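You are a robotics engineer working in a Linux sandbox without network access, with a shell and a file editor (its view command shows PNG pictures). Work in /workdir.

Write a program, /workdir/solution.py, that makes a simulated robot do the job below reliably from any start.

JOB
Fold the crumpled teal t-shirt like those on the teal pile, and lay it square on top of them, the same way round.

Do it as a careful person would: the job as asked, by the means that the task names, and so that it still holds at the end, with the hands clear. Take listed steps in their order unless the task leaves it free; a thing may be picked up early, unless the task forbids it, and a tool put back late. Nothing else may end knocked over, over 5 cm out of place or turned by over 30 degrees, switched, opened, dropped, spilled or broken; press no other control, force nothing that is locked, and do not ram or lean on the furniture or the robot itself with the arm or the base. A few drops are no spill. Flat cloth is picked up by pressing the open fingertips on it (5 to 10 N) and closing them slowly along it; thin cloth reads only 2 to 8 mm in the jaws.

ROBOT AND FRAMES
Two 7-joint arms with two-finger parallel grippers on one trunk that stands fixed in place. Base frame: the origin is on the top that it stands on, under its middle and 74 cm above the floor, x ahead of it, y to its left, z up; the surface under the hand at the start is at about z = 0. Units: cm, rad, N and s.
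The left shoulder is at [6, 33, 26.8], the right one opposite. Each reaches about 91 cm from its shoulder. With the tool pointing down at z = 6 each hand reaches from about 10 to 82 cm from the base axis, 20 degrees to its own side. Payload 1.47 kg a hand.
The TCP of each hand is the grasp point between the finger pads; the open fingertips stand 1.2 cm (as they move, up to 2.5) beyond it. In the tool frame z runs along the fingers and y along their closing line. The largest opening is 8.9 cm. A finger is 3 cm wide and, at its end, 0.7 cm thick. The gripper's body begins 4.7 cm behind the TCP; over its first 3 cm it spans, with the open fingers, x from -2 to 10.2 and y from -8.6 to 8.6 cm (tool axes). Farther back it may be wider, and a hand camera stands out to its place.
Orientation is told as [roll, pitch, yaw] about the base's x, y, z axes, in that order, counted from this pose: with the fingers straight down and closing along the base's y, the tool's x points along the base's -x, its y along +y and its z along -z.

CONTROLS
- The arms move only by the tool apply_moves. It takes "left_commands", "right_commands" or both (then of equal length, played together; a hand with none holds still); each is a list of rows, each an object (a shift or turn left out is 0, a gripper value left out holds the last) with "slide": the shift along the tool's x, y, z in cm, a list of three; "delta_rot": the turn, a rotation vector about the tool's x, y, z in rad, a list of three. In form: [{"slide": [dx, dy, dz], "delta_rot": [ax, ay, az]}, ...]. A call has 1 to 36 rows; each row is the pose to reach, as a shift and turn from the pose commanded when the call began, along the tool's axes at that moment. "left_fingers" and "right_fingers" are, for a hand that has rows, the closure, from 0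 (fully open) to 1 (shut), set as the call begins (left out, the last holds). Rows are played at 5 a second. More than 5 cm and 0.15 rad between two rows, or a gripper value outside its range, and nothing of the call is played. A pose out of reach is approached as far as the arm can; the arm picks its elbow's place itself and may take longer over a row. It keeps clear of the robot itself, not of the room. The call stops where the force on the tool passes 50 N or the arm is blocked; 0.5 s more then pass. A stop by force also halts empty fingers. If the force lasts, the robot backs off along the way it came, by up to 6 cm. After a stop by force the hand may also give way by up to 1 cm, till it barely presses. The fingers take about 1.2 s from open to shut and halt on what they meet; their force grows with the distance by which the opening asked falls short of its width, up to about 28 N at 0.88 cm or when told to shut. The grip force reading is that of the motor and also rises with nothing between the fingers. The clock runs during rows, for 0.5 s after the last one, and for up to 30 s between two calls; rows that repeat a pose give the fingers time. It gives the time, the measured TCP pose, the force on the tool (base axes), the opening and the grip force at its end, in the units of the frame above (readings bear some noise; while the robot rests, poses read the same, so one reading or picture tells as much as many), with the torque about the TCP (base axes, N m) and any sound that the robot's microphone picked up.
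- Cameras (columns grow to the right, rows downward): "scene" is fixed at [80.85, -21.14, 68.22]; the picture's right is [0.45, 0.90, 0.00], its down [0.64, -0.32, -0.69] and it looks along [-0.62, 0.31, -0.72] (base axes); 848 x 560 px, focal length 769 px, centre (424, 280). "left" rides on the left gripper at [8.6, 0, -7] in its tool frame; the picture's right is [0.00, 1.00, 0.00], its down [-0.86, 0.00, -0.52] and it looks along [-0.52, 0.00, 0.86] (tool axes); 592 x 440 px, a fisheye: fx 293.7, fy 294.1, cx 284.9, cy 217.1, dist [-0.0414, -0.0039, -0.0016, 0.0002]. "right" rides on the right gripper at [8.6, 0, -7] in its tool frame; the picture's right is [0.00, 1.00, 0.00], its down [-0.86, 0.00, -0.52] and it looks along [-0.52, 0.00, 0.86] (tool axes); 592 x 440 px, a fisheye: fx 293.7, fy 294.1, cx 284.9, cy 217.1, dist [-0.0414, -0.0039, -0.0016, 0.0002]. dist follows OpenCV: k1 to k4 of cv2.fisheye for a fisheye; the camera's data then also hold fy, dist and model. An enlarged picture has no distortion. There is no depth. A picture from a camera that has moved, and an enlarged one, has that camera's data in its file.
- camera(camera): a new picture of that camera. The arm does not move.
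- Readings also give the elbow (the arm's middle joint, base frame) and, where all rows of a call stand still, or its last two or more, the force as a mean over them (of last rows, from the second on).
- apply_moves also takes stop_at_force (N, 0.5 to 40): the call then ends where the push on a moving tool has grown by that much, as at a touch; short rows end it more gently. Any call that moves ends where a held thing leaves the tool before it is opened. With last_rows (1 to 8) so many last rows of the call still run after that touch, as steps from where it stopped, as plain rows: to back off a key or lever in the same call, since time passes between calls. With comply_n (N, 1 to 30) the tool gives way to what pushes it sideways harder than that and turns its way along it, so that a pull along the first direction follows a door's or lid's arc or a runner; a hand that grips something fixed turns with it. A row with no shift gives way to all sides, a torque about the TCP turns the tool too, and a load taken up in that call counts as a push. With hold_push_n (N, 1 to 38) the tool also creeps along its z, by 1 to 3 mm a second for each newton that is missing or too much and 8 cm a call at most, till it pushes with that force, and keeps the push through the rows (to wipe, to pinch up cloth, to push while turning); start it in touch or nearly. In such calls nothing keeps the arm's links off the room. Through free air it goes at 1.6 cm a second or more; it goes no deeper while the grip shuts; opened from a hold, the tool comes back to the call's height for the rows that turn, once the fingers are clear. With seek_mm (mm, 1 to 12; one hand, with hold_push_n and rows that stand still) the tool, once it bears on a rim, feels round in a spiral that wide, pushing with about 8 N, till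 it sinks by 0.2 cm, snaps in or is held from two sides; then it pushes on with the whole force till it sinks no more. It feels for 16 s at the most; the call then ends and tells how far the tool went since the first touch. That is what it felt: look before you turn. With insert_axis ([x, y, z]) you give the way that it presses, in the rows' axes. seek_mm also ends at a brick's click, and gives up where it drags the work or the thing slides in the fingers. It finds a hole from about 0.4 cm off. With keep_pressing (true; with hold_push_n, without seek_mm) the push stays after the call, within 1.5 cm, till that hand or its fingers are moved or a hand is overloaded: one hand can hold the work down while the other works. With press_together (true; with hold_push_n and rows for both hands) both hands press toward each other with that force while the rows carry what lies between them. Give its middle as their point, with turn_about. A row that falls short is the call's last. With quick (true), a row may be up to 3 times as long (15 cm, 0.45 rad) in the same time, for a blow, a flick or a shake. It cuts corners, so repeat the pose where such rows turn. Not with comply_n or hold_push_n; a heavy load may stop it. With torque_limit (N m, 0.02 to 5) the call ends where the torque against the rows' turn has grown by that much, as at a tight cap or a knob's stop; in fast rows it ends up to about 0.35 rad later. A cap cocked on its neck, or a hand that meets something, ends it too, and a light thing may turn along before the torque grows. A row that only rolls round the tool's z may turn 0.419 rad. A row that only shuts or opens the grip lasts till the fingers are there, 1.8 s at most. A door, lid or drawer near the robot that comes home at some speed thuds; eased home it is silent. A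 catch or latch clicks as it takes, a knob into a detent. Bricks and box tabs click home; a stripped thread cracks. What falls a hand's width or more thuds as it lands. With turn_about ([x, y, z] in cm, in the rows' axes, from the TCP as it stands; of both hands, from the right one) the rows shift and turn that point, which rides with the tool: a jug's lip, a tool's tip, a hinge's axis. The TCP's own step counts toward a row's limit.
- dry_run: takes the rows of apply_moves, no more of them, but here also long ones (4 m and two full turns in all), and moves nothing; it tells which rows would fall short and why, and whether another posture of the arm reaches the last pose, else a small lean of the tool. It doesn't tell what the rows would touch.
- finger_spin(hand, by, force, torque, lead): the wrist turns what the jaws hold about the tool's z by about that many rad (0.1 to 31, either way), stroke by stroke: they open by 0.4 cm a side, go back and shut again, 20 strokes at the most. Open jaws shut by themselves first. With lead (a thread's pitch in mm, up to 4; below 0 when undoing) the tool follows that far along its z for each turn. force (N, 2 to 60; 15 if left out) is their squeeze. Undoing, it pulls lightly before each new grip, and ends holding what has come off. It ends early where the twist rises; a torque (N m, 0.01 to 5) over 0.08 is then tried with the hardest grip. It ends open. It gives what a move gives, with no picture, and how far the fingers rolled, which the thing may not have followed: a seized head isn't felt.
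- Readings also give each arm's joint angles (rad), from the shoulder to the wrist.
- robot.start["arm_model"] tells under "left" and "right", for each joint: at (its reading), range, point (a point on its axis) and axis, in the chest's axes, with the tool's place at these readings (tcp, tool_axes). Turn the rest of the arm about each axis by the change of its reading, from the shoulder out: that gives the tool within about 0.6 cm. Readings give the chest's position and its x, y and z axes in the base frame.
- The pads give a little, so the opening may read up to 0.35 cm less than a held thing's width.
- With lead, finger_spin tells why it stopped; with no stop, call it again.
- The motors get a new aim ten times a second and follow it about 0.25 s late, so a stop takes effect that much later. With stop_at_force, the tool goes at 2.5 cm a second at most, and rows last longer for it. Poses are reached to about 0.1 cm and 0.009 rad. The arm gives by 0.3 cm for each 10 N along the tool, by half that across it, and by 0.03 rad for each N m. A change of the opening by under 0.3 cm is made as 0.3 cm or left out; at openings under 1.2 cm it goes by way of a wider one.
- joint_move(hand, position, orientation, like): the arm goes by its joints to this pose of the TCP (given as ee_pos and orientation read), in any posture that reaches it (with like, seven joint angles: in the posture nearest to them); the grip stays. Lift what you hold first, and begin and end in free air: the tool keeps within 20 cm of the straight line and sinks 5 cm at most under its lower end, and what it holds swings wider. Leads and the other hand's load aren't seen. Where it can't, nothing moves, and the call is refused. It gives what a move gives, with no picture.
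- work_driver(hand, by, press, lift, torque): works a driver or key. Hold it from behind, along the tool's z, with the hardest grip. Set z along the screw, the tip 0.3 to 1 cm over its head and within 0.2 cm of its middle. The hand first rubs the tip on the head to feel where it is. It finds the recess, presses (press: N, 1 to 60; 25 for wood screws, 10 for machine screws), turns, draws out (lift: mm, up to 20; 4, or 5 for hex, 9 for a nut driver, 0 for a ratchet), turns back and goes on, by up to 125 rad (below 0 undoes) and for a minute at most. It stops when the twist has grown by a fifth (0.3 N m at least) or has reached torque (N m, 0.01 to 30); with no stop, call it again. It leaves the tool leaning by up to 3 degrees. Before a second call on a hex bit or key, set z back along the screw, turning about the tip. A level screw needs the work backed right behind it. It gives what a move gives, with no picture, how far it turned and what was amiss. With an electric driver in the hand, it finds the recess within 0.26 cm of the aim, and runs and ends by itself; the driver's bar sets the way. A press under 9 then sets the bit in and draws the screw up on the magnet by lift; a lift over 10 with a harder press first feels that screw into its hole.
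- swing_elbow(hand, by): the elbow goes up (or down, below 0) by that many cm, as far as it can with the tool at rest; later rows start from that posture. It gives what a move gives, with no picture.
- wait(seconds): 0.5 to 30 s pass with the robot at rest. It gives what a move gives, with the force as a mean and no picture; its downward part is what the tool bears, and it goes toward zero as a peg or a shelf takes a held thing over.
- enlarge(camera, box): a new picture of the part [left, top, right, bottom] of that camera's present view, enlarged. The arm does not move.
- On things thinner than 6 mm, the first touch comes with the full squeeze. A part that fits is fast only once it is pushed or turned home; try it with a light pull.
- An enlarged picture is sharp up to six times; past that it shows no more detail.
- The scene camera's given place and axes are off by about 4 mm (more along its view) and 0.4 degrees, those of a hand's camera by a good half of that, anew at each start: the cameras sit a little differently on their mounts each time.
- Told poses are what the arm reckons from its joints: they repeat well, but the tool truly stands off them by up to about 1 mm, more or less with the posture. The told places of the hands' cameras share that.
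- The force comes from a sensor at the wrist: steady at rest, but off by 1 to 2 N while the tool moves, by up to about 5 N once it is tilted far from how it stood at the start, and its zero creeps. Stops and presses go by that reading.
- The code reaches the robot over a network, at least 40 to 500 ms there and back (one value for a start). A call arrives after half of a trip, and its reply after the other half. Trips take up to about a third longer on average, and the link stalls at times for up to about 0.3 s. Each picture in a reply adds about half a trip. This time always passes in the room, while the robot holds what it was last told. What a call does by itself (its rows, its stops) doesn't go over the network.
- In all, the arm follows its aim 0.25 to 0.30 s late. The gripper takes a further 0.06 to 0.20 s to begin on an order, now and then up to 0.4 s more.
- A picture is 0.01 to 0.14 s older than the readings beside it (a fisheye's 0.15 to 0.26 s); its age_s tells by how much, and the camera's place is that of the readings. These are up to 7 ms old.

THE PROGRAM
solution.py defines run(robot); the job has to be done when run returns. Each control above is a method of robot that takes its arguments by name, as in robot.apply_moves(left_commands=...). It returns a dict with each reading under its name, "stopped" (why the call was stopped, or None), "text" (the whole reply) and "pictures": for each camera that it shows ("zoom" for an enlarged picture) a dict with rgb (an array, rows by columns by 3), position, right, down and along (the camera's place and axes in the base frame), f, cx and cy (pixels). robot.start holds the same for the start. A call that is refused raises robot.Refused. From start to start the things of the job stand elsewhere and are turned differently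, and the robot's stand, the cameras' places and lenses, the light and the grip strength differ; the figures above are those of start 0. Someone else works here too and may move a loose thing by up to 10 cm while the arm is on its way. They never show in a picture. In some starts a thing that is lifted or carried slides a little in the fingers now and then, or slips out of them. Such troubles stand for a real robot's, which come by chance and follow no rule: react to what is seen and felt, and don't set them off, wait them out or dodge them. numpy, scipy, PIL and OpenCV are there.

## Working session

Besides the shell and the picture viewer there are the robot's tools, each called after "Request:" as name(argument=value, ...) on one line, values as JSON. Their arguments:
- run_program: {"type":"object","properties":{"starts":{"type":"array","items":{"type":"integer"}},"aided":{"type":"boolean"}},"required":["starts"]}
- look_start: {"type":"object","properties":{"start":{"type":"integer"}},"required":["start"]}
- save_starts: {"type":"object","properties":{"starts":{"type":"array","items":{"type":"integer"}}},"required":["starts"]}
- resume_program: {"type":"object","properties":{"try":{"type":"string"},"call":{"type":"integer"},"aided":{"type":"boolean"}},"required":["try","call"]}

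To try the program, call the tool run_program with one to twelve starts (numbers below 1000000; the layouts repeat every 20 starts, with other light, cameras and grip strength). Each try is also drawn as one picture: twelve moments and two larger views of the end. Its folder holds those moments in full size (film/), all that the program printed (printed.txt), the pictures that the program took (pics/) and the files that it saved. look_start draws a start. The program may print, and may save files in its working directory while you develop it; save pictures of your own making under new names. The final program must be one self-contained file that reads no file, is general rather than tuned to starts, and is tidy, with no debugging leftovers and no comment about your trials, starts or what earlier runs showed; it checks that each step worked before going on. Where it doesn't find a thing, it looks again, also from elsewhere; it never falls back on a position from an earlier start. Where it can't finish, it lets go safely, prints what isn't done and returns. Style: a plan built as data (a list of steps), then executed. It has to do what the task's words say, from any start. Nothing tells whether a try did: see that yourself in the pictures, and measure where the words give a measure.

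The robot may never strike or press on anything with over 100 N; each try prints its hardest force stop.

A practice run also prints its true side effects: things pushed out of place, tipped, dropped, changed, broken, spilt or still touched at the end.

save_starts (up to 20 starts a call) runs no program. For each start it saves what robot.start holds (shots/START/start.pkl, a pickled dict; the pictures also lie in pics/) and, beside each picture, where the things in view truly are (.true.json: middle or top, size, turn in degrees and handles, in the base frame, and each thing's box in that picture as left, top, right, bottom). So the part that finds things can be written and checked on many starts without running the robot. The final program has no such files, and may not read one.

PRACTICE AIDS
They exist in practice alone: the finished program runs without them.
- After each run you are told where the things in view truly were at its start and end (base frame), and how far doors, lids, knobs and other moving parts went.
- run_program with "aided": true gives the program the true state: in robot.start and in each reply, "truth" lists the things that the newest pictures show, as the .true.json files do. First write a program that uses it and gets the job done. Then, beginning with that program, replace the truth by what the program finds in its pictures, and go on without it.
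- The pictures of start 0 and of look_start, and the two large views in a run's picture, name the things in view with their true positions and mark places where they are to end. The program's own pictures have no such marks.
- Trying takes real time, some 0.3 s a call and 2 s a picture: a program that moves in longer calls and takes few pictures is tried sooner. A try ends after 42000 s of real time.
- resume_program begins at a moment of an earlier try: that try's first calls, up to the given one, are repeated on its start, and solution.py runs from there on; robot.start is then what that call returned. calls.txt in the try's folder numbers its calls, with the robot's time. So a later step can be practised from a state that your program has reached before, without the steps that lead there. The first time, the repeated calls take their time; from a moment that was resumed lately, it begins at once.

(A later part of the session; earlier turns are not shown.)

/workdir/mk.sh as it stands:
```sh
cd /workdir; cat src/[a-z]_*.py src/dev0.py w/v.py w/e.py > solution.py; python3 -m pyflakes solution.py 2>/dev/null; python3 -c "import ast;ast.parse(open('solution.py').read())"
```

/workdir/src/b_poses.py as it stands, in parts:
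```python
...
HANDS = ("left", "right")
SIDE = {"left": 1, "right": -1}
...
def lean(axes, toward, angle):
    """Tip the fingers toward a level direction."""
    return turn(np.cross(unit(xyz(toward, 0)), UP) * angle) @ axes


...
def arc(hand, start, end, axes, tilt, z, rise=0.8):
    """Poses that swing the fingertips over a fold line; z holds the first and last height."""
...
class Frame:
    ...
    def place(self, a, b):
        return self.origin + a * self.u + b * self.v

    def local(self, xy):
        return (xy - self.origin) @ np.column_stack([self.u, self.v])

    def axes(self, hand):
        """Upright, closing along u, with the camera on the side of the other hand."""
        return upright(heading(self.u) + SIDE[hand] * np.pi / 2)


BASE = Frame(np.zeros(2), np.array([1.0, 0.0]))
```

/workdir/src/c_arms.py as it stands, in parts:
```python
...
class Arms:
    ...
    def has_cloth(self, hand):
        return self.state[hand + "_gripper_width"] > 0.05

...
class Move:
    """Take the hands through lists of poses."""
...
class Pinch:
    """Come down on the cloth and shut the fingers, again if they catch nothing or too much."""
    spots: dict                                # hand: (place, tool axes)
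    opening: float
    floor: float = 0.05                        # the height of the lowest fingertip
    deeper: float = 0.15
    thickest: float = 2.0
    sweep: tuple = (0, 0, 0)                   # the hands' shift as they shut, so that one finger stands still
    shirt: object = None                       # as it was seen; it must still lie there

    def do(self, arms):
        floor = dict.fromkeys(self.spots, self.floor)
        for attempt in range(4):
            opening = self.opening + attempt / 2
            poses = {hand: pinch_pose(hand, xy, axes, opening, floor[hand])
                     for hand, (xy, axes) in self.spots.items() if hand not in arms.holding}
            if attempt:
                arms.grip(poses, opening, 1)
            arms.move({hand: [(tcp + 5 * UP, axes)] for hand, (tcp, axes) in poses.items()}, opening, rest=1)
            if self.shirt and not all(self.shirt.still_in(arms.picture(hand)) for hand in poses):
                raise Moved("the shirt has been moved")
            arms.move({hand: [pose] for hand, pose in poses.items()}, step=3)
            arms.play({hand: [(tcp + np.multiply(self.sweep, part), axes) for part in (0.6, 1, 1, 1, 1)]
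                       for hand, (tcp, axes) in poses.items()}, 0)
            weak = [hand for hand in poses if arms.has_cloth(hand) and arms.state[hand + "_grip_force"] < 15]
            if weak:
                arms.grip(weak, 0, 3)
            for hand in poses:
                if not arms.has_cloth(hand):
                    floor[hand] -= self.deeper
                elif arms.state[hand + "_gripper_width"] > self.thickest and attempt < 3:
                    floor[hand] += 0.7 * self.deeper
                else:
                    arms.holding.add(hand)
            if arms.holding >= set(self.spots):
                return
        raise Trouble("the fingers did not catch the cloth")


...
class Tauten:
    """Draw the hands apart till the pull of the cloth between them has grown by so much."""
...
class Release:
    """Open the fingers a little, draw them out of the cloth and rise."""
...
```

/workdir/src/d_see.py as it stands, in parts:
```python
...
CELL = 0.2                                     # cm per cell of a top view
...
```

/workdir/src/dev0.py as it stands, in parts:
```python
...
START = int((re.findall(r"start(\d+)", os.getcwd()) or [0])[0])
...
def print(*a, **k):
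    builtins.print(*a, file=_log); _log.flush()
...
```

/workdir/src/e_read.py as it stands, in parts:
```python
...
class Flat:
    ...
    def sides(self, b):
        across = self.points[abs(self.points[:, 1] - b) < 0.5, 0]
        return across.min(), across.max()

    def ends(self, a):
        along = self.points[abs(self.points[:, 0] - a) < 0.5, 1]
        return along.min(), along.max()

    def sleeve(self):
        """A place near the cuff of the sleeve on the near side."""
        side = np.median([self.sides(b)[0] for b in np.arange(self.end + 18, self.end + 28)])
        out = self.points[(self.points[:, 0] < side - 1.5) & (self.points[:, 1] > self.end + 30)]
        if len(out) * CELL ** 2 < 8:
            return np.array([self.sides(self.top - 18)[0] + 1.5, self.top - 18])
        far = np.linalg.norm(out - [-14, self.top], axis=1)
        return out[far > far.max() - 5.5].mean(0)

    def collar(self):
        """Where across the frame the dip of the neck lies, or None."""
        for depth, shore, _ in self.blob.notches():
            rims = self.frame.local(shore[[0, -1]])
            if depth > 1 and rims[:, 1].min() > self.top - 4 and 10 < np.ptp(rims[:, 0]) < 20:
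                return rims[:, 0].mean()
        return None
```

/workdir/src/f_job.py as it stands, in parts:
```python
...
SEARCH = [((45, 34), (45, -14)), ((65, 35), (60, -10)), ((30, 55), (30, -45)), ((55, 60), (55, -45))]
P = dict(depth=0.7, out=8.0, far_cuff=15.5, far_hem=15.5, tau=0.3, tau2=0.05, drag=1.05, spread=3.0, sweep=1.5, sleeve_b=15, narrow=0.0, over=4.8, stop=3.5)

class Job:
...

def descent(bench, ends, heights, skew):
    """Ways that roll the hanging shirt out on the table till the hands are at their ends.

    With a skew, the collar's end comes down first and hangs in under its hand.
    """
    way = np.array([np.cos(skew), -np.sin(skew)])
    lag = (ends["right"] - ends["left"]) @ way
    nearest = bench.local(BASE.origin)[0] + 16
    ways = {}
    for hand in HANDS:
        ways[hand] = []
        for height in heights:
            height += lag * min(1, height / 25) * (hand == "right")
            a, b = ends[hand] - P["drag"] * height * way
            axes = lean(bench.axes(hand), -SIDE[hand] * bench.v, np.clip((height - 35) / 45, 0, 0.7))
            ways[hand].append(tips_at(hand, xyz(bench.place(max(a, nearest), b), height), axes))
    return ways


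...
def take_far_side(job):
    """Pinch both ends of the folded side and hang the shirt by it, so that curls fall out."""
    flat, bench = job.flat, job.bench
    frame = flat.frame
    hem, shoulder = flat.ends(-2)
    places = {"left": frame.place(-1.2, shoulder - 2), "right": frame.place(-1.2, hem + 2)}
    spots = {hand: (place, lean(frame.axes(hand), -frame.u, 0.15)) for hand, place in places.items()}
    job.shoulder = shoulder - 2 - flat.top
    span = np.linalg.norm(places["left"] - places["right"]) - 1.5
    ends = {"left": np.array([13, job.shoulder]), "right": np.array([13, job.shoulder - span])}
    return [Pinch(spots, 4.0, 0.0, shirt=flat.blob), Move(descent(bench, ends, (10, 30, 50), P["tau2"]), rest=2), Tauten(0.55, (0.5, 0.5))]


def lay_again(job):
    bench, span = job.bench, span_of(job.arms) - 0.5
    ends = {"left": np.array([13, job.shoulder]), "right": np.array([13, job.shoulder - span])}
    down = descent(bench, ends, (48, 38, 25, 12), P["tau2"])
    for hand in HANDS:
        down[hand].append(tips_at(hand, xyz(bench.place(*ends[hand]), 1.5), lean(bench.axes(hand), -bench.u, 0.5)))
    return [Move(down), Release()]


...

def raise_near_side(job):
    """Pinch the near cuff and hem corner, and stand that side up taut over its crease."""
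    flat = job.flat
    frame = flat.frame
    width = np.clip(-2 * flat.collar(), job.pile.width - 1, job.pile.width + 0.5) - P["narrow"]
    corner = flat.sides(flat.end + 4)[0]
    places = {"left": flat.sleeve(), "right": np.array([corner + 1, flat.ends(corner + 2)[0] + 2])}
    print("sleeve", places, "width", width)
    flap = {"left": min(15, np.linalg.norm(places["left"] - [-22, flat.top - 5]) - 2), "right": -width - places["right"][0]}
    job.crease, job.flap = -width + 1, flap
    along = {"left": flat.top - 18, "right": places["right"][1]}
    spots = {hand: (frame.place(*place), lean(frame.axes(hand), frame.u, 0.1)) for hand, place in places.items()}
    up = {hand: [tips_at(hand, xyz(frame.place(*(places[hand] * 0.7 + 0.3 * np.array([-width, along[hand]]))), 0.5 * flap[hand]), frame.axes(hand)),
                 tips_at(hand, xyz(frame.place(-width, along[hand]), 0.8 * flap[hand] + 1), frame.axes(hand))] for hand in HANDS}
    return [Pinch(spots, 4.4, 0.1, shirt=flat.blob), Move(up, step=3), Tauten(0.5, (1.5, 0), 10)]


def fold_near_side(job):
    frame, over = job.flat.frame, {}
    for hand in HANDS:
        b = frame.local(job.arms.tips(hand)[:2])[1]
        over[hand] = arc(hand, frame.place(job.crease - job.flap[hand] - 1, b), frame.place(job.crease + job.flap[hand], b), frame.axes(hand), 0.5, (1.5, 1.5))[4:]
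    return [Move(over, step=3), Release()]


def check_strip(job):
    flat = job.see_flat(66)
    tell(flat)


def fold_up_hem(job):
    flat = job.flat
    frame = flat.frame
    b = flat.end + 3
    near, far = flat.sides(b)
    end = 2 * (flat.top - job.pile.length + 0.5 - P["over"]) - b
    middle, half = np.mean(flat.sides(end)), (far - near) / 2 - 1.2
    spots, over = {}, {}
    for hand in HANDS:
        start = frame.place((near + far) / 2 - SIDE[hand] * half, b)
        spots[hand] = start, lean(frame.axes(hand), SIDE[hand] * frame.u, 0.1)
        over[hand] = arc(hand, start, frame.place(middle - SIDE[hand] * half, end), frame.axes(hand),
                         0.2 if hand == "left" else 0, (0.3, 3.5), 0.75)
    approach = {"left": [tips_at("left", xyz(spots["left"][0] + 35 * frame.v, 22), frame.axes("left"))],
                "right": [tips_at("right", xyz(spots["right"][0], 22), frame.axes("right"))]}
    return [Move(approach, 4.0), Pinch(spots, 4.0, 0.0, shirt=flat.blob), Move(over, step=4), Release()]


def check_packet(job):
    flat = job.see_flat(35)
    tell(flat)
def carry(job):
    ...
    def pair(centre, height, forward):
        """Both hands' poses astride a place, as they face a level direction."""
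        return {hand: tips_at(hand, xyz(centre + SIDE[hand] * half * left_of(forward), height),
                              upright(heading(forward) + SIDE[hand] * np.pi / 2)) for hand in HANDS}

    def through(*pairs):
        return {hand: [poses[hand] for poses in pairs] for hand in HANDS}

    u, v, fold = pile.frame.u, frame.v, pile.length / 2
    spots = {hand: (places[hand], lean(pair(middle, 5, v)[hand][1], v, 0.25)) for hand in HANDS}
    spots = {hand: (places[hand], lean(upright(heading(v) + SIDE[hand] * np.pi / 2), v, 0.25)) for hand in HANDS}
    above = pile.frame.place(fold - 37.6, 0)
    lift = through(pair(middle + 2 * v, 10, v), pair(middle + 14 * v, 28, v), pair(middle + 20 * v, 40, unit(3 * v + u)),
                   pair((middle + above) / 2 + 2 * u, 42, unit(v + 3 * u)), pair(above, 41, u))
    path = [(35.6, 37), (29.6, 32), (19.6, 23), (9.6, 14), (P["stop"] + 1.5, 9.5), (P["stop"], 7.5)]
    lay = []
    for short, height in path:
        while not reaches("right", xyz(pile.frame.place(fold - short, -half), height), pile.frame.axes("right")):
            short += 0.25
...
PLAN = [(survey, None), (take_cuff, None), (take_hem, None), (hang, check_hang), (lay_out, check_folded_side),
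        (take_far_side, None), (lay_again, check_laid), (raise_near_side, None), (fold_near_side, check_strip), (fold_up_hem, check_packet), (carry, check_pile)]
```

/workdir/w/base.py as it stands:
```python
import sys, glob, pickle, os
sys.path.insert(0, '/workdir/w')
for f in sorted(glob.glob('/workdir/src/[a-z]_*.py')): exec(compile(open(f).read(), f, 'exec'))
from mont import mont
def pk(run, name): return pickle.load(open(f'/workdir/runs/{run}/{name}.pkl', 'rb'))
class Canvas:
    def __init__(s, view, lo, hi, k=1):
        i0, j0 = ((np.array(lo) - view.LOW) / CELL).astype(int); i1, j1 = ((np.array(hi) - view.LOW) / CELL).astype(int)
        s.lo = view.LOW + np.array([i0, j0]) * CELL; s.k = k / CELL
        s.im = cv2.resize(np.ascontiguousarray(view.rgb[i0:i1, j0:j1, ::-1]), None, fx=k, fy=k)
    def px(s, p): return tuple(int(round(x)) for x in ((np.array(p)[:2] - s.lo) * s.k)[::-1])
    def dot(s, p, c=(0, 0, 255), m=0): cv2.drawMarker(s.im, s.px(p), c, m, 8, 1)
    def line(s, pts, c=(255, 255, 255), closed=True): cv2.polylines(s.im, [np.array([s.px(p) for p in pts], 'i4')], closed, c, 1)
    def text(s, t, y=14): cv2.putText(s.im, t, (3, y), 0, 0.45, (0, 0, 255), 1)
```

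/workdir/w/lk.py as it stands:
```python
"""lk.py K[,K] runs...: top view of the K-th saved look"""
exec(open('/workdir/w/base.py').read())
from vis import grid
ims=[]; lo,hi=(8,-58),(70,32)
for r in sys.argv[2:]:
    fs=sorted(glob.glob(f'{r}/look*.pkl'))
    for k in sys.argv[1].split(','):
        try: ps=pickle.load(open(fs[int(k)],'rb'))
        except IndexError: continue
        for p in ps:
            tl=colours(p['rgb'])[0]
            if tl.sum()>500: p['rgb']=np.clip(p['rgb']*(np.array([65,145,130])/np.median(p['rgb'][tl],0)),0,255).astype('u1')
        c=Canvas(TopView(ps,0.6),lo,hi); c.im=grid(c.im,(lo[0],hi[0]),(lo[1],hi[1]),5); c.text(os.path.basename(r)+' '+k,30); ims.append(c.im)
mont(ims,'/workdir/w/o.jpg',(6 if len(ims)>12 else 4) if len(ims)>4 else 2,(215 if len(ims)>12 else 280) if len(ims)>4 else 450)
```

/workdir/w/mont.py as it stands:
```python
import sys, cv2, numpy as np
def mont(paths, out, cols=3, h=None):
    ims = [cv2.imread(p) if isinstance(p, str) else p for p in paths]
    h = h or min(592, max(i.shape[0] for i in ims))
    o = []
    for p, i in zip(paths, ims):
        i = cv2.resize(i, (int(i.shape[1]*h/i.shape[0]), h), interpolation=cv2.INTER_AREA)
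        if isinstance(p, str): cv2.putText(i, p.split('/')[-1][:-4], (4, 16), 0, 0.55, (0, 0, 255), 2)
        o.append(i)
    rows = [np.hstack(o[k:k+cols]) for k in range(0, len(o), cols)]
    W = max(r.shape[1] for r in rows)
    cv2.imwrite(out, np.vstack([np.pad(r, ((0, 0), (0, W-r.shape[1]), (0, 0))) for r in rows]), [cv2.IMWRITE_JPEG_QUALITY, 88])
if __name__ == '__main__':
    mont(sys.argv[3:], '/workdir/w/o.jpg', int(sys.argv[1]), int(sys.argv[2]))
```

```bash
cd /workdir; python3 - <<'E'
import re
s=open('src/f_job.py').read()
s=s.replace('far_cuff=15.5, far_hem=15.5, tau=0.3, tau2=0.05,','far_cuff=16.8, far_hem=16.5, tau=0.22, tau2=0.0, h2=40, off=1.0, stretch=0.7, first=False,')
s=s.replace('''def descent(bench, ends, heights, skew):''','''def descent(bench, ends, heights, skew, nearest=-np.inf):''')
s=s.replace('''    nearest = bench.local(BASE.origin)[0] + 16
''','''    nearest = max(nearest, bench.local(BASE.origin)[0] + 16)
''')
s=s.replace('''frame.place(-1.2, hem + 2)}''','''frame.place(-1.2, hem + 3)}''')
s=s.replace('''[Pinch(spots, 4.0, 0.0, shirt=flat.blob), Move(descent(bench, ends, (10, 30, 50), P["tau2"]), rest=2), Tauten(0.55, (0.5, 0.5))]''',
 '''[Pinch(spots, 4.4, 0.0, thinnest=0.31, shirt=flat.blob), Move(descent(bench, ends, (10, 33, P["h2"]), P["tau2"], -21), rest=4),
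            Tauten(0.55, (0.5, 0.5))]''')
s=s.replace('''descent(bench, ends, (48, 38, 25, 12), P["tau2"])''','''descent(bench, ends, (38, 32, 22, 12), P["tau2"], -21)''')
a=s.index('def raise_near_side'); b=s.index('def check_strip')
s=s[:a]+'''def fold_near_side(job):
    """Pinch the near shoulder and hem corner, and fold that side over so that the collar is in the middle."""
    flat = job.flat
    frame = flat.frame
    collar = flat.collar()
    job.width = np.clip(-2 * collar, job.pile.width - 1, job.pile.width + 0.5)
    crease = -job.width - P["off"]
    corner = flat.sides(flat.end + 4)[0]
    places = {"left": (collar - 21, flat.ends(collar - 21)[1] - 2.5), "right": (corner + 1.2, flat.ends(corner + 2)[0] + 2.5)}
    print("near", places, "width", job.width)
    spots, over = {}, {}
    for hand, (a, b) in places.items():
        spots[hand] = frame.place(a, b), lean(frame.axes(hand), frame.u, 0.1)
        b += SIDE[hand] * P["stretch"]
        over[hand] = arc(hand, frame.place(a, b), frame.place(2 * crease - a, b), frame.axes(hand), 0.4, (0.8, 1.5), 0.7)
    return [Pinch(spots, 4.4, 0.1, shirt=flat.blob), Move(over, step=2.5), Release()]


def fold_sleeve(job):
    """Turn in what the near sleeve sticks out beyond the side."""
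    flat = job.flat
    frame = flat.frame
    side = flat.collar() - 22.5 if P["first"] else -job.width
    cuff = flat.sticking_out(side)
    print("cuff", cuff, "side", side)
    if cuff is None:
        return []
    start, end = frame.place(*cuff), frame.place(2 * side - cuff[0] + 0.5, cuff[1])
    return [Pinch({"left": (start, lean(frame.axes("left"), frame.u, 0.1))}, 4.0, 0.1, shirt=flat.blob),
            Move({"left": arc("left", start, end, frame.axes("left"), 0.4, (1, 2.2), 0.7)}, step=2.5), Release(("left",))]


'''+s[b:]
s=s.replace("(raise_near_side, None), (fold_near_side, check_strip),","(fold_near_side, check_strip), (fold_sleeve, check_strip),")
s=s.replace('''    spots = {hand: (places[hand], lean(pair(middle, 5, v)[hand][1], v, 0.25)) for hand in HANDS}\n''','')
open('src/f_job.py','w').write(s)

s=open('src/e_read.py').read()
a=s.index('    def sleeve(self)'); b=s.index('    def collar')
s=s[:a]+'''    def sticking_out(self, side):
        """A place to pinch what sticks out beyond the near side in the collar's half, or None."""
        out = self.points[(self.points[:, 0] < side - 1.2) & (self.points[:, 1] > self.top - 33)]
        if len(out) * CELL ** 2 < 3:
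            return None
        tip = out[:, 0].min()
        return np.array([tip + 0.8, np.median(out[out[:, 0] < tip + 2.5, 1])])

'''+s[b:]
open('src/e_read.py','w').write(s)

s=open('src/c_arms.py').read()
s=s.replace('''    thickest: float = 2.0
''','''    thinnest: float = 0.0
    thickest: float = 2.0
''')
s=s.replace('''                if not arms.has_cloth(hand):
                    floor[hand] -= self.deeper
                elif arms.state[hand + "_gripper_width"] > self.thickest and attempt < 3:
''','''                width = arms.state[hand + "_gripper_width"]
                if not arms.has_cloth(hand) or width < self.thinnest and attempt < 2:
                    floor[hand] -= self.deeper
                elif width > self.thickest and attempt < 3:
''')
open('src/c_arms.py','w').write(s)
E
cat > w/v.py <<'E'
def vary():
    P["h2"] = [39, 43][START % 2]
    P["first"] = START // 2 % 3 == 2
    if P["first"]: PLAN[7], PLAN[8] = PLAN[8], PLAN[7]
    print("P", P)
E
sh mk.sh; grep -n "PLAN =" -A2 src/f_job.py
```

```text
286:PLAN = [(survey, None), (take_cuff, None), (take_hem, None), (hang, check_hang), (lay_out, check_folded_side),
287-        (take_far_side, None), (lay_again, check_laid), (fold_near_side, check_strip), (fold_sleeve, check_strip), (fold_up_hem, check_packet), (carry, check_pile)]
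288-
```

Request:
run_program(starts=[63,64,66,68,69,71,72,73,74,75,76,78], aided=true)

```text
start 63: the program ran to its end; ended at 180 s after 130 calls; force stops 0; side effects: none; picture: runs/021_start63/film.png
truly, at the start (base frame, cm): teal t-shirt middle [51.4, -4.4, 2.0], its own corners (two of the hem, then the upper outer ends) [[64.6, -3.5, 0.2], [60.6, -0.2, 0.2], [59.9, -3.4, 0.5], [55.6, 1.3, 6.8]], the middle of its top edge [46.0, -28.6, 0.8], 26% lying open; folded teal t-shirt middle [47.0, 45.0, 2.9], turned 91.0 degrees; folded teal t-shirt middle [46.4, 45.7, 0.9], turned 89.0 degrees
truly, at the end (base frame, cm): teal t-shirt middle [49.9, 44.7, 5.2], its own corners (two of the hem, then the upper outer ends) [[36.4, 32.8, 4.1], [37.6, 60.8, 1.5], [44.8, 52.8, 5.2], [41.7, 42.1, 5.0]], the middle of its top edge [31.2, 43.6, 4.1], 33% lying open

start 64: the program ran to its end; ended at 223 s after 131 calls; force stops 0; side effects: none; picture: runs/021_start64/film.png
truly, at the start (base frame, cm): teal t-shirt middle [47.1, 2.4, 2.0], its own corners (two of the hem, then the upper outer ends) [[60.2, 3.5, 0.2], [56.3, 6.8, 0.2], [55.5, 3.6, 0.5], [51.2, 8.2, 6.8]], the middle of its top edge [41.9, -21.8, 0.8], 26% lying open; folded teal t-shirt middle [47.0, 50.0, 2.9], turned 91.0 degrees; folded teal t-shirt middle [46.4, 50.7, 0.9], turned 89.0 degrees
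truly, at the end (base frame, cm): teal t-shirt middle [49.3, 49.5, 5.6], its own corners (two of the hem, then the upper outer ends) [[35.9, 38.8, 4.5], [38.0, 62.8, 4.4], [42.6, 59.5, 7.5], [41.8, 46.8, 4.9]], the middle of its top edge [30.9, 48.3, 4.1], 31% lying open; folded teal t-shirt middle [46.4, 50.7, 0.9], turned 89.0 degrees

start 66: the program ran to its end; ended at 86 s after 80 calls; force stops 0; side effects: none; picture: runs/021_start66/film.png
truly, at the start (base frame, cm): teal t-shirt middle [49.4, -3.4, 2.0], its own corners (two of the hem, then the upper outer ends) [[62.5, -1.5, 0.2], [58.3, 1.5, 0.2], [57.7, -1.7, 0.5], [53.1, 2.7, 6.8]], the middle of its top edge [45.8, -27.9, 0.8], 26% lying open; folded teal t-shirt middle [47.0, 45.0, 2.9], turned 91.0 degrees; folded teal t-shirt middle [46.4, 45.7, 0.9], turned 89.0 degrees
truly, at the end (base frame, cm): teal t-shirt middle [40.4, -8.1, 0.6], its own corners (two of the hem, then the upper outer ends) [[51.2, -44.7, 0.7], [27.8, -42.2, 0.2], [12.6, 7.7, 0.1], [37.7, 9.4, 1.0]], the middle of its top edge [44.9, 21.8, 0.2], 73% lying open
TROUBLE lay_again the shirt was not found

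start 68: the program ran to its end; ended at 206 s after 126 calls; force stops 0; side effects: none; picture: runs/021_start68/film.png
truly, at the start (base frame, cm): teal t-shirt middle [43.0, 5.1, 2.0], its own corners (two of the hem, then the upper outer ends) [[55.2, 10.2, 0.2], [50.4, 12.0, 0.2], [50.7, 8.8, 0.5], [45.1, 11.9, 6.8]], the middle of its top edge [45.5, -19.5, 0.8], 26% lying open; folded teal t-shirt middle [42.0, 49.9, 2.9], turned 91.0 degrees; folded teal t-shirt middle [41.4, 50.7, 0.9], turned 89.0 degrees
truly, at the end (base frame, cm): teal t-shirt middle [45.5, 49.0, 5.2], its own corners (two of the hem, then the upper outer ends) [[31.3, 36.4, 4.5], [34.4, 63.9, 4.0], [37.4, 54.7, 6.0], [35.9, 47.0, 4.9]], the middle of its top edge [26.3, 46.6, 4.1], 33% lying open; folded teal t-shirt middle [42.0, 49.9, 2.9], turned 91.0 degrees; folded teal t-shirt middle [41.4, 50.7, 0.9], turned 89.0 degrees

start 69: the program ran to its end; ended at 176 s after 127 calls; force stops 0; side effects: none; picture: runs/021_start69/film.png
truly, at the start (base frame, cm): teal t-shirt middle [47.6, -0.4, 2.0], its own corners (two of the hem, then the upper outer ends) [[60.8, -1.4, 0.2], [57.3, 2.5, 0.2], [56.1, -0.6, 0.5], [52.5, 4.7, 6.8]], the middle of its top edge [38.8, -23.5, 0.8], 26% lying open; folded teal t-shirt middle [47.0, 45.0, 2.9], turned 91.0 degrees; folded teal t-shirt middle [46.4, 45.7, 0.9], turned 89.0 degrees
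truly, at the end (base frame, cm): teal t-shirt middle [49.7, 45.0, 5.3], its own corners (two of the hem, then the upper outer ends) [[37.3, 34.9, 4.4], [38.5, 60.9, 1.9], [42.4, 53.8, 5.4], [41.6, 42.7, 4.5]], the middle of its top edge [30.3, 43.6, 4.1], 33% lying open

start 71: the program ran to its end; ended at 184 s after 128 calls; force stops 0; side effects: none; picture: runs/021_start71/film.png
truly, at the start (base frame, cm): teal t-shirt middle [44.0, 2.6, 2.0], its own corners (two of the hem, then the upper outer ends) [[57.2, 3.2, 0.2], [53.3, 6.6, 0.2], [52.5, 3.4, 0.5], [48.2, 8.3, 6.8]], the middle of its top edge [38.1, -21.4, 0.8], 26% lying open; folded teal t-shirt middle [42.0, 44.9, 2.9], turned 91.0 degrees; folded teal t-shirt middle [41.4, 45.7, 0.9], turned 89.0 degrees
truly, at the end (base frame, cm): teal t-shirt middle [45.3, 45.2, 5.3], its own corners (two of the hem, then the upper outer ends) [[31.7, 33.8, 4.3], [29.8, 58.3, 4.6], [40.0, 50.7, 7.2], [37.8, 41.8, 6.0]], the middle of its top edge [27.5, 45.0, 4.1], 31% lying open; folded teal t-shirt middle [42.0, 44.9, 2.9], turned 91.0 degrees; folded teal t-shirt middle [41.4, 45.7, 0.9], turned 89.0 degrees

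start 72: the program ran to its end; ended at 223 s after 137 calls; force stops 0; side effects: none; picture: runs/021_start72/film.png
truly, at the start (base frame, cm): teal t-shirt middle [43.6, -1.8, 2.0], its own corners (two of the hem, then the upper outer ends) [[56.6, 0.2, 0.2], [52.4, 3.2, 0.2], [51.9, -0.1, 0.5], [47.2, 4.3, 6.8]], the middle of its top edge [40.2, -26.3, 0.8], 26% lying open; folded teal t-shirt middle [37.0, 44.9, 2.9], turned 91.0 degrees; folded teal t-shirt middle [36.4, 45.7, 0.9], turned 89.0 degrees
truly, at the end (base frame, cm): teal t-shirt middle [38.4, 45.7, 4.9], its own corners (two of the hem, then the upper outer ends) [[26.8, 37.7, 4.5], [39.8, 59.4, 2.8], [28.4, 59.9, 1.7], [32.8, 41.5, 5.5]], the middle of its top edge [17.2, 39.5, 3.2], 37% lying open; folded teal t-shirt middle [37.0, 44.9, 2.9], turned 91.0 degrees; folded teal t-shirt middle [36.4, 45.7, 0.9], turned 89.0 degrees

start 73: the program ran to its end; ended at 184 s after 117 calls; force stops 0; side effects: shirt is still touched; picture: runs/021_start73/film.png
truly, at the start (base frame, cm): teal t-shirt middle [47.3, 2.7, 2.0], its own corners (two of the hem, then the upper outer ends) [[60.5, 3.3, 0.2], [56.6, 6.7, 0.1], [55.8, 3.5, 0.5], [51.6, 8.3, 6.8]], the middle of its top edge [41.4, -21.3, 0.8], 26% lying open
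truly, at the end (base frame, cm): teal t-shirt middle [42.4, -5.3, 4.8], its own corners (two of the hem, then the upper outer ends) [[50.6, -26.9, 19.8], [30.8, -29.5, 19.8], [35.8, 8.8, 2.0], [38.9, 10.5, 1.2]], the middle of its top edge [43.8, 21.8, 0.2], 43% lying open; laundry tote middle [14.0, -60.0, 4.3], turned 0.0 degrees
TROUBLE fold_up_hem a pose is out of reach

start 74: the program ran to its end; ended at 199 s after 128 calls; force stops 0; side effects: none; picture: runs/021_start74/film.png
truly, at the start (base frame, cm): teal t-shirt middle [45.1, -3.2, 2.0], its own corners (two of the hem, then the upper outer ends) [[56.9, 2.8, 0.2], [52.0, 4.3, 0.2], [52.5, 1.0, 0.5], [46.7, 3.7, 6.8]], the middle of its top edge [49.5, -27.5, 0.8], 26% lying open; folded teal t-shirt middle [47.0, 45.0, 2.9], turned 91.0 degrees; folded teal t-shirt middle [46.4, 45.7, 0.9], turned 89.0 degrees
truly, at the end (base frame, cm): teal t-shirt middle [51.0, 45.9, 5.6], its own corners (two of the hem, then the upper outer ends) [[37.2, 35.9, 4.3], [38.2, 58.4, 4.5], [46.8, 52.3, 6.3], [44.2, 42.5, 4.9]], the middle of its top edge [31.9, 45.3, 4.1], 30% lying open; folded teal t-shirt middle [47.0, 45.0, 2.9], turned 91.0 degrees; folded teal t-shirt middle [46.4, 45.7, 0.9], turned 89.0 degrees

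start 75: the program ran to its end; ended at 208 s after 133 calls; force stops 0; side effects: none; picture: runs/021_start75/film.png
truly, at the start (base frame, cm): teal t-shirt middle [48.3, 0.2, 2.0], its own corners (two of the hem, then the upper outer ends) [[61.4, 2.3, 0.2], [57.1, 5.3, 0.2], [56.7, 2.0, 0.5], [51.9, 6.3, 6.8]], the middle of its top edge [45.2, -24.4, 0.8], 26% lying open; folded teal t-shirt middle [47.0, 45.0, 2.9], turned 91.0 degrees; folded teal t-shirt middle [46.4, 45.7, 0.9], turned 89.0 degrees
truly, at the end (base frame, cm): teal t-shirt middle [51.3, 45.4, 5.4], its own corners (two of the hem, then the upper outer ends) [[36.0, 35.2, 4.6], [38.1, 57.3, 5.6], [45.5, 51.9, 5.5], [43.7, 41.5, 5.7]], the middle of its top edge [33.2, 44.0, 4.1], 29% lying open; folded teal t-shirt middle [47.0, 45.0, 2.9], turned 91.0 degrees

start 76: the program ran to its end; ended at 107 s after 87 calls; force stops 1, the hardest at 101 N; side effects: shirt tote is still touched; shirt is still touched; picture: runs/021_start76/film.png
truly, at the start (base frame, cm): teal t-shirt middle [44.3, 3.8, 2.0], its own corners (two of the hem, then the upper outer ends) [[56.9, 7.8, 0.2], [52.2, 10.1, 0.2], [52.3, 6.8, 0.5], [46.9, 10.3, 6.8]], the middle of its top edge [44.8, -21.0, 0.8], 26% lying open
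truly, at the end (base frame, cm): teal t-shirt middle [41.1, -9.0, 0.6], its own corners (two of the hem, then the upper outer ends) [[50.3, -44.8, 1.1], [28.0, -43.3, 0.2], [26.3, 3.2, 1.7], [39.3, 9.6, 1.3]], the middle of its top edge [43.4, 21.4, 0.2], 68% lying open; laundry tote middle [9.2, -55.3, 4.3], turned -1.0 degrees; folded teal t-shirt middle [42.0, 49.9, 2.9], turned 91.0 degrees; folded teal t-shirt middle [41.4, 50.7, 0.9], turned 89.0 degrees
TROUBLE fold_near_side a move was stopped: stopped in row 2 (right hand): the force on the tool passed its limit at 101 N (the readings are from after the stop); the commanded pose is now the measured one

start 78: the program ran to its end; ended at 191 s after 122 calls; force stops 0; side effects: none; picture: runs/021_start78/film.png
truly, at the start (base frame, cm): teal t-shirt middle [48.4, 8.6, 2.0], its own corners (two of the hem, then the upper outer ends) [[61.6, 9.6, 0.2], [57.6, 12.9, 0.2], [56.8, 9.6, 0.5], [52.5, 14.3, 6.8]], the middle of its top edge [43.1, -15.6, 0.8], 26% lying open; folded teal t-shirt middle [47.0, 50.0, 2.9], turned 91.0 degrees; folded teal t-shirt middle [46.4, 50.7, 0.9], turned 89.0 degrees
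truly, at the end (base frame, cm): teal t-shirt middle [50.2, 48.6, 5.4], its own corners (two of the hem, then the upper outer ends) [[38.3, 37.1, 4.1], [38.8, 61.4, 4.1], [45.8, 56.4, 6.0], [41.6, 46.6, 5.1]], the middle of its top edge [30.9, 46.2, 4.1], 32% lying open; folded teal t-shirt middle [47.0, 50.0, 2.9], turned 91.0 degrees; folded teal t-shirt middle [46.4, 50.7, 0.9], turned 89.0 degrees
```

```bash
cd /workdir; grep -v TRUTH runs/021_start76/log.txt | tail -8 | cut -c1-330; echo; grep -v TRUTH runs/021_start73/log.txt | tail -7 | cut -c1-420; echo; grep -v TRUTH runs/021_start66/log.txt | tail -7 | cut -c1-220; python3 w/lk.py 2,3,4,5 runs/021_start{63,64,68,69,71,72}; cp w/o.jpg w/o1.jpg;  python3 w/lk.py 2,3,4,5 runs/021_start{73,74,75,76,78}; cp w/o.jpg w/o2.jpg
```

```text
#77 t=100 apply 43.5,16.8,38.1 o0.01,0.34,1.57 F-0.5,0.3,0.1 w8.88 g0 j0.2,1.4,-1.2 | 43.3,-36.5,38.1 o-0.00,0.35,-1.57 F1.0,-0.5,-0.3 w8.88 g0 j0.2,1.6,-1.7
#80 t=101 apply 40.7,14.9,37.9 o-0.00,0.35,1.57 F-0.4,0.6,0.3 w8.88 g0 j0.2,1.3,-1.2 | 40.7,-38.4,38.0 o0.00,0.36,-1.57 F1.0,-0.4,-0.1 w8.88 g0 j0.1,1.6,-1.7
flat Frame(origin=array([58.86, 23.2 ]), u=array([ 1.  , -0.02])) len 67.2 collar -15.057409453936764 sides [[-35.0, 0.2], [-35.8, -0.0], [-35.7, -0.1], [-35.6, 0.3], [-35.8, -0.2], [-35.9, -0.1], [-34.5, 0.3]]
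== fold_near_side
near {'left': (-36.057409453936764, -10.651796194743742), 'right': (-32.69644992072948, -65.40462347882321)} width 28.699996948242188
#83 t=105 apply 22.5,13.0,7.6 o-0.07,-0.03,1.56 F-0.1,-0.1,0.4 w4.4 g0 j-0.0,0.6,-0.6 | 25.5,-42.0,7.9 o-0.12,0.09,-1.59 F0.3,0.3,-0.2 w4.35 g0 j-0.4,0.9,-1.7
#86 t=106 apply 22.5,12.9,2.9 o-0.07,-0.03,1.56 F0.1,-0.1,0.1 w4.4 g0 j-0.1,0.4,-0.6 | 26.1,-42.4,4.5 o-0.12,0.06,-1.60 F-1.1,1.7,4.5 w4.4 g1 j-0.4,0.7,-1.7 stops so far: 1, the hardest at 101 N stopped in row 2 (right hand): the force on the tool passed its limit at 101 N (the readings are from after the stop); the commanded po
TROUBLE a move was stopped: stopped in row 2 (right hand): the force on the tool passed its limit at 101 N (the readings are from after the stop); the commanded pose is now the measured one

#109 t=170 apply 29.7,-6.4,24.7 o-0.00,0.01,1.57 F0.2,0.4,-0.2 w3.97 g0 j1.0,1.6,-1.3 | 56.2,-41.4,24.4 o-0.01,0.00,-1.57 F0.0,-0.1,0.5 w4.0 g0 j0.1,1.2,-1.8
#110 t=174 apply 29.4,-40.6,7.7 o-0.10,0.30,1.57 F0.4,0.7,0.4 w3.97 g0 j1.1,1.1,-0.7 | 56.5,-41.4,7.7 o-0.10,-0.00,-1.58 F0.0,-0.3,0.2 w4.0 g0 j0.3,0.9,-1.9
#113 t=176 apply 29.4,-40.7,3.0 o-0.10,0.30,1.57 F0.4,0.2,1.7 w3.97 g0 j1.2,1.0,-0.7 | 56.5,-41.5,2.7 o-0.10,-0.00,-1.57 F-0.7,-0.6,3.9 w4.0 g0 j0.4,0.8,-2.0
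#114 t=178 apply 29.7,-40.6,3.2 o-0.11,0.30,1.57 F3.0,0.8,5.8 w0.32 g28 j1.2,1.0,-0.7 | 56.5,-41.4,2.9 o-0.10,0.00,-1.57 F-1.1,0.1,7.5 w0.4 g28 j0.4,0.8,-2.0
#115 t=181 apply 29.4,-26.1,21.8 o0.00,0.08,1.57 F1.7,0.5,-0.7 w0.32 g28 j0.9,1.4,-0.8 | 56.1,-25.9,22.3 o-0.01,0.00,-1.57 F-1.6,-0.1,0.2 w0.4 g28 j0.1,1.1,-1.5 left hand out of reach, approached as far as the arm can: row 9 (row 9: the arm would meet the other arm; short by 0.5 cm and 0.0 rad)
#116 t=183 apply 29.5,-25.9,22.0 o-0.00,0.08,1.57 F2.2,0.7,-0.1 w0.32 g28 j0.9,1.4,-0.8 | 56.2,-22.7,23.3 o0.00,0.00,-1.58 F-2.4,-0.3,-0.4 w0.4 g28 j-0.1,1.1,-1.3 left hand out of reach, approached as far as the arm can: row 1 (row 1: the arm would meet the other arm; short by 3.7 cm and 0.0 rad)
TROUBLE a pose is out of reach

#62 t=79 apply 41.6,17.6,38.1 o0.00,0.34,1.57 F0.0,-0.1,-0.2 w8.83 g0 j0.0,1.4,-1.1 | 41.5,-35.7,37.9 o0.00,0.35,-1.57 F1.0,0.6,0.2 w8.9 g0 j0.1,1.6,-1.6
#65 t=80 apply 39.4,16.8,38.0 o-0.00,0.35,1.57 F-0.1,-0.2,-0.2 w8.83 g0 j0.0,1.4,-1.1 | 39.4,-36.6,38.0 o0.00,0.35,-1.57 F1.2,0.8,0.3 w8.9 g0 j0.1,1.6,-1.6
#68 t=82 apply 39.4,16.7,38.0 o0.01,0.35,1.57 F-0.2,0.0,0.0 w8.83 g0 j0.0,1.4,-1.1 | 39.4,-36.5,38.0 o0.00,0.35,-1.56 F1.1,0.5,0.1 w8.9 g0 j0.1,1.6,-1.6
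#71 t=83 apply 39.4,16.7,38.0 o0.00,0.35,1.57 F0.1,-0.1,-0.1 w8.83 g0 j0.0,1.3,-1.0 | 39.3,-36.7,38.0 o0.00,0.35,-1.57 F1.0,0.5,0.1 w8.9 g0 j0.1,1.6,-1.6
#74 t=84 apply 39.4,16.7,38.0 o0.00,0.34,1.57 F0.3,-0.1,-0.1 w8.83 g0 j-0.0,1.4,-1.0 | 39.4,-36.7,38.0 o0.00,0.35,-1.57 F0.7,0.5,0.2 w8.9 g0 j0.1,1.6,-1.6
#77 t=86 apply 39.3,16.8,38.0 o-0.01,0.35,1.57 F-0.1,-0.2,0.0 w8.83 g0 j-0.0,1.3,-1.0 | 39.4,-36.5,37.9 o0.00,0.35,-1.57 F1.0,0.3,0.1 w8.9 g0 j0.1,1.6,-1.6
TROUBLE the shirt was not found
```

View /workdir/w/o1.jpg

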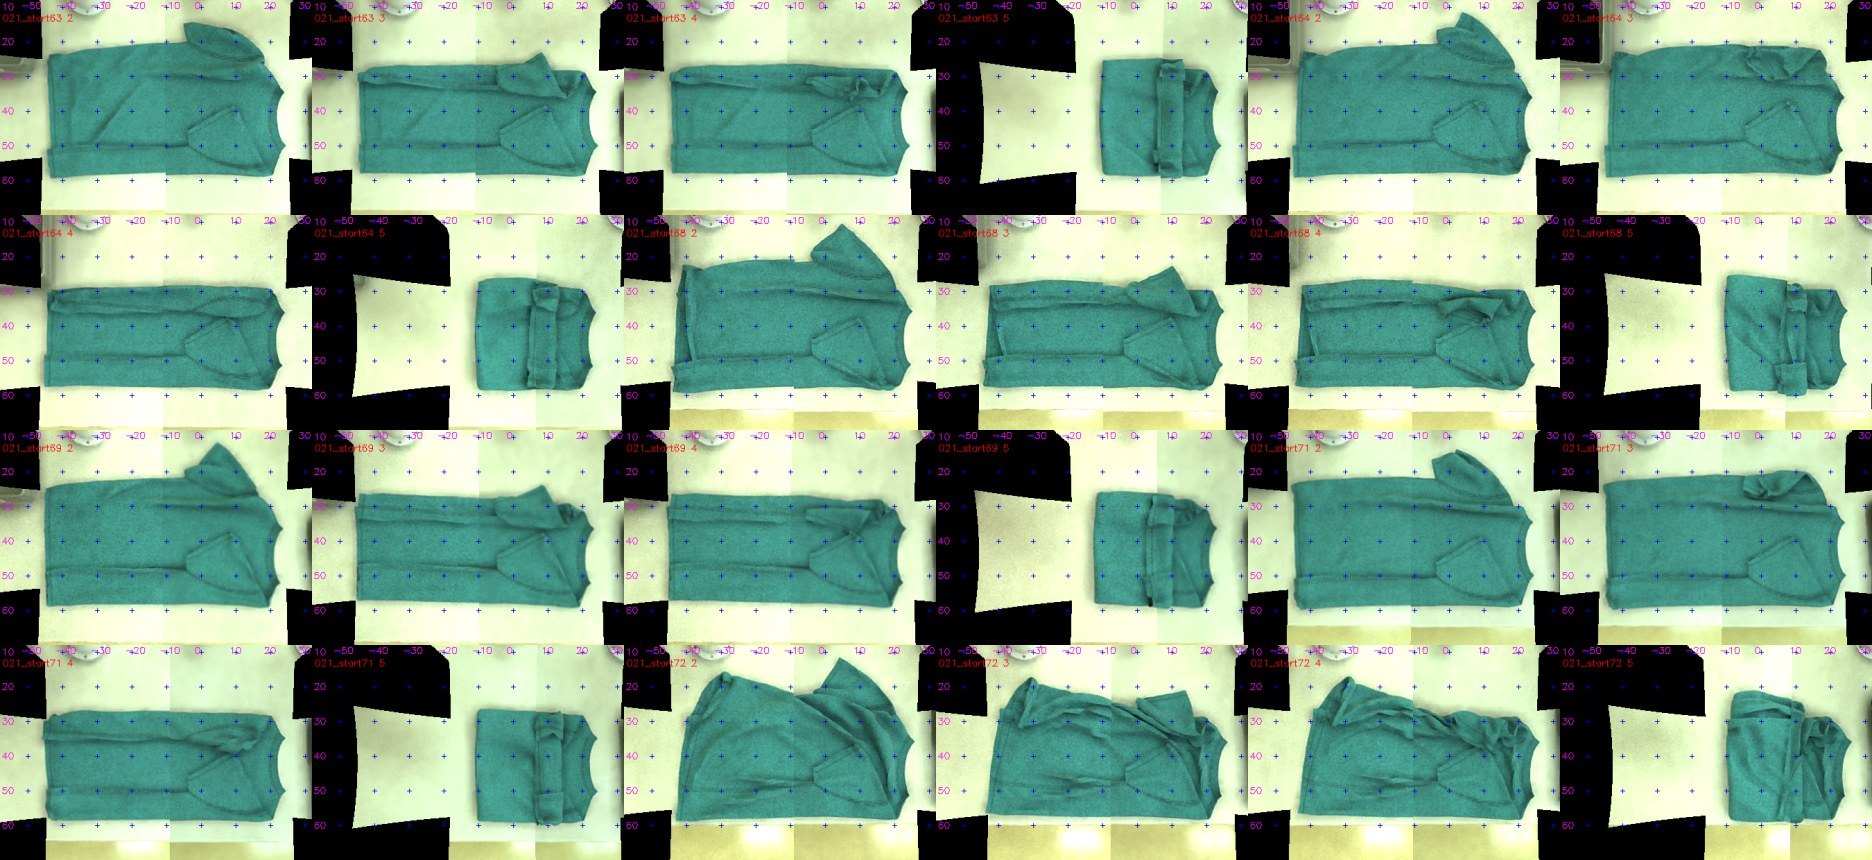

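View /workdir/w/o2.jpg

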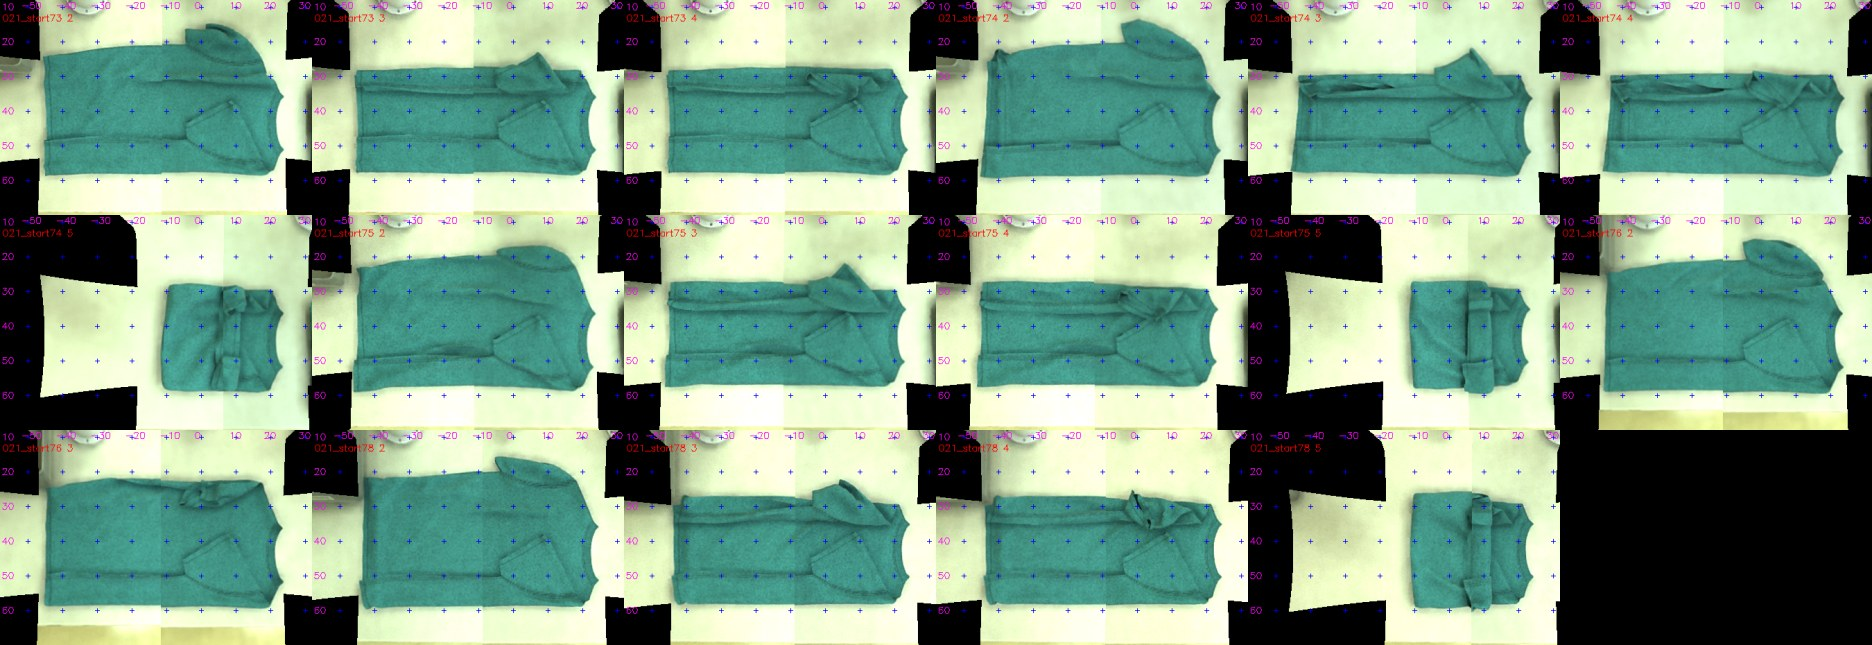

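```bash
cd /workdir; cat w/pv.py; ls runs/021_start63/pics | tail -8; grep -H '^end' runs/021_*/log.txt | cut -c1-200
```

```text
"""pv.py runs... : the pile at the end, top view and heights"""
import sys, glob, os, numpy as np, cv2
sys.path.insert(0,'/workdir/w')
from vis import load, grid, save, sweep
import vis
from mont import mont
def pile_view(run, c=(47,45)):
    ps = [load(f) for f in sorted(glob.glob(f'{run}/pics/*_left.png'))[-2:]]
    xr, yr, s = (c[0]-25, c[0]+25), (c[1]-22, c[1]+22), 8
    z, q, X, Y = sweep(ps, xr, yr, s=4, zs=np.arange(-1, 12, 0.2), sig=0.8)
    z = cv2.medianBlur(z.astype('f4'), 5); z = cv2.resize(z, None, fx=2, fy=2)
    X, Y = np.meshgrid(np.arange(xr[0], xr[1], 1/s), np.arange(yr[0], yr[1], 1/s), indexing='ij')
    u, v = vis.project(ps[0], np.stack([X, Y, 0*z+6], -1)); im = cv2.remap(ps[0]['rgb'], u.astype('f4'), v.astype('f4'), cv2.INTER_CUBIC)
    hm = cv2.applyColorMap(np.clip(z/10*255, 0, 255).astype('u1'), cv2.COLORMAP_TURBO)
    box = np.array([[-18.6,-14.3],[18.6,-14.3],[18.6,14.3],[-18.6,14.3]]); a=np.radians(1); box = box@np.array([[np.cos(a),np.sin(a)],[-np.sin(a),np.cos(a)]])
    pts = ((box + [25,22])*s)[:, ::-1].astype('i4')
    im = np.ascontiguousarray(grid(im, xr, yr, s)[..., ::-1])
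    for i in (im, hm): cv2.polylines(i, [pts], True, (255,255,255), 1)
    cv2.putText(im, os.path.basename(run), (30, 30), 0, 0.5, (0, 0, 255), 2)
    return np.hstack([im, hm])
if __name__ == '__main__':
    mont([pile_view(r) for r in sys.argv[1:]], '/workdir/w/o.jpg', 2, 400)
137_right.json
137_right.png
146_scene.json
146_scene.png
149_left.json
149_left.png
151_left.json
151_left.png
runs/021_start63/log.txt:end Pile(frame=Frame(origin=array([48.02, 45.43]), u=array([ 1.  , -0.02])), length=37.05661474855475, width=33.042483591197886, top=5.6)
runs/021_start64/log.txt:end Pile(frame=Frame(origin=array([47.33, 49.65]), u=array([1.  , 0.01])), length=35.33766959550095, width=30.035870239638626, top=6.8)
runs/021_start68/log.txt:end Pile(frame=Frame(origin=array([43.26, 49.32]), u=array([1.  , 0.02])), length=37.14042920633979, width=32.405517344742144, top=5.8)
runs/021_start69/log.txt:end Pile(frame=Frame(origin=array([47.71, 45.68]), u=array([1.  , 0.02])), length=37.20479440430972, width=32.369846759552246, top=5.4)
runs/021_start71/log.txt:end Pile(frame=Frame(origin=array([43.68, 45.4 ]), u=array([1.  , 0.02])), length=35.09881394019803, width=31.475073590174517, top=6.8)
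runs/021_start72/log.txt:end Pile(frame=Frame(origin=array([36.3 , 46.08]), u=array([ 1.  , -0.05])), length=37.266092038697934, width=37.2006922276141, top=5.6)
runs/021_start74/log.txt:end Pile(frame=Frame(origin=array([48.57, 46.05]), u=array([ 1.  , -0.03])), length=35.478363058145206, width=30.49919573886488, top=7.0)
runs/021_start75/log.txt:end Pile(frame=Frame(origin=array([48.77, 45.62]), u=array([ 1.  , -0.03])), length=37.0582985417549, width=30.04167477446858, top=6.0)
runs/021_start78/log.txt:end Pile(frame=Frame(origin=array([47.89, 48.92]), u=array([1.  , 0.02])), length=37.17527053677571, width=31.368201668230995, top=6.2)
```

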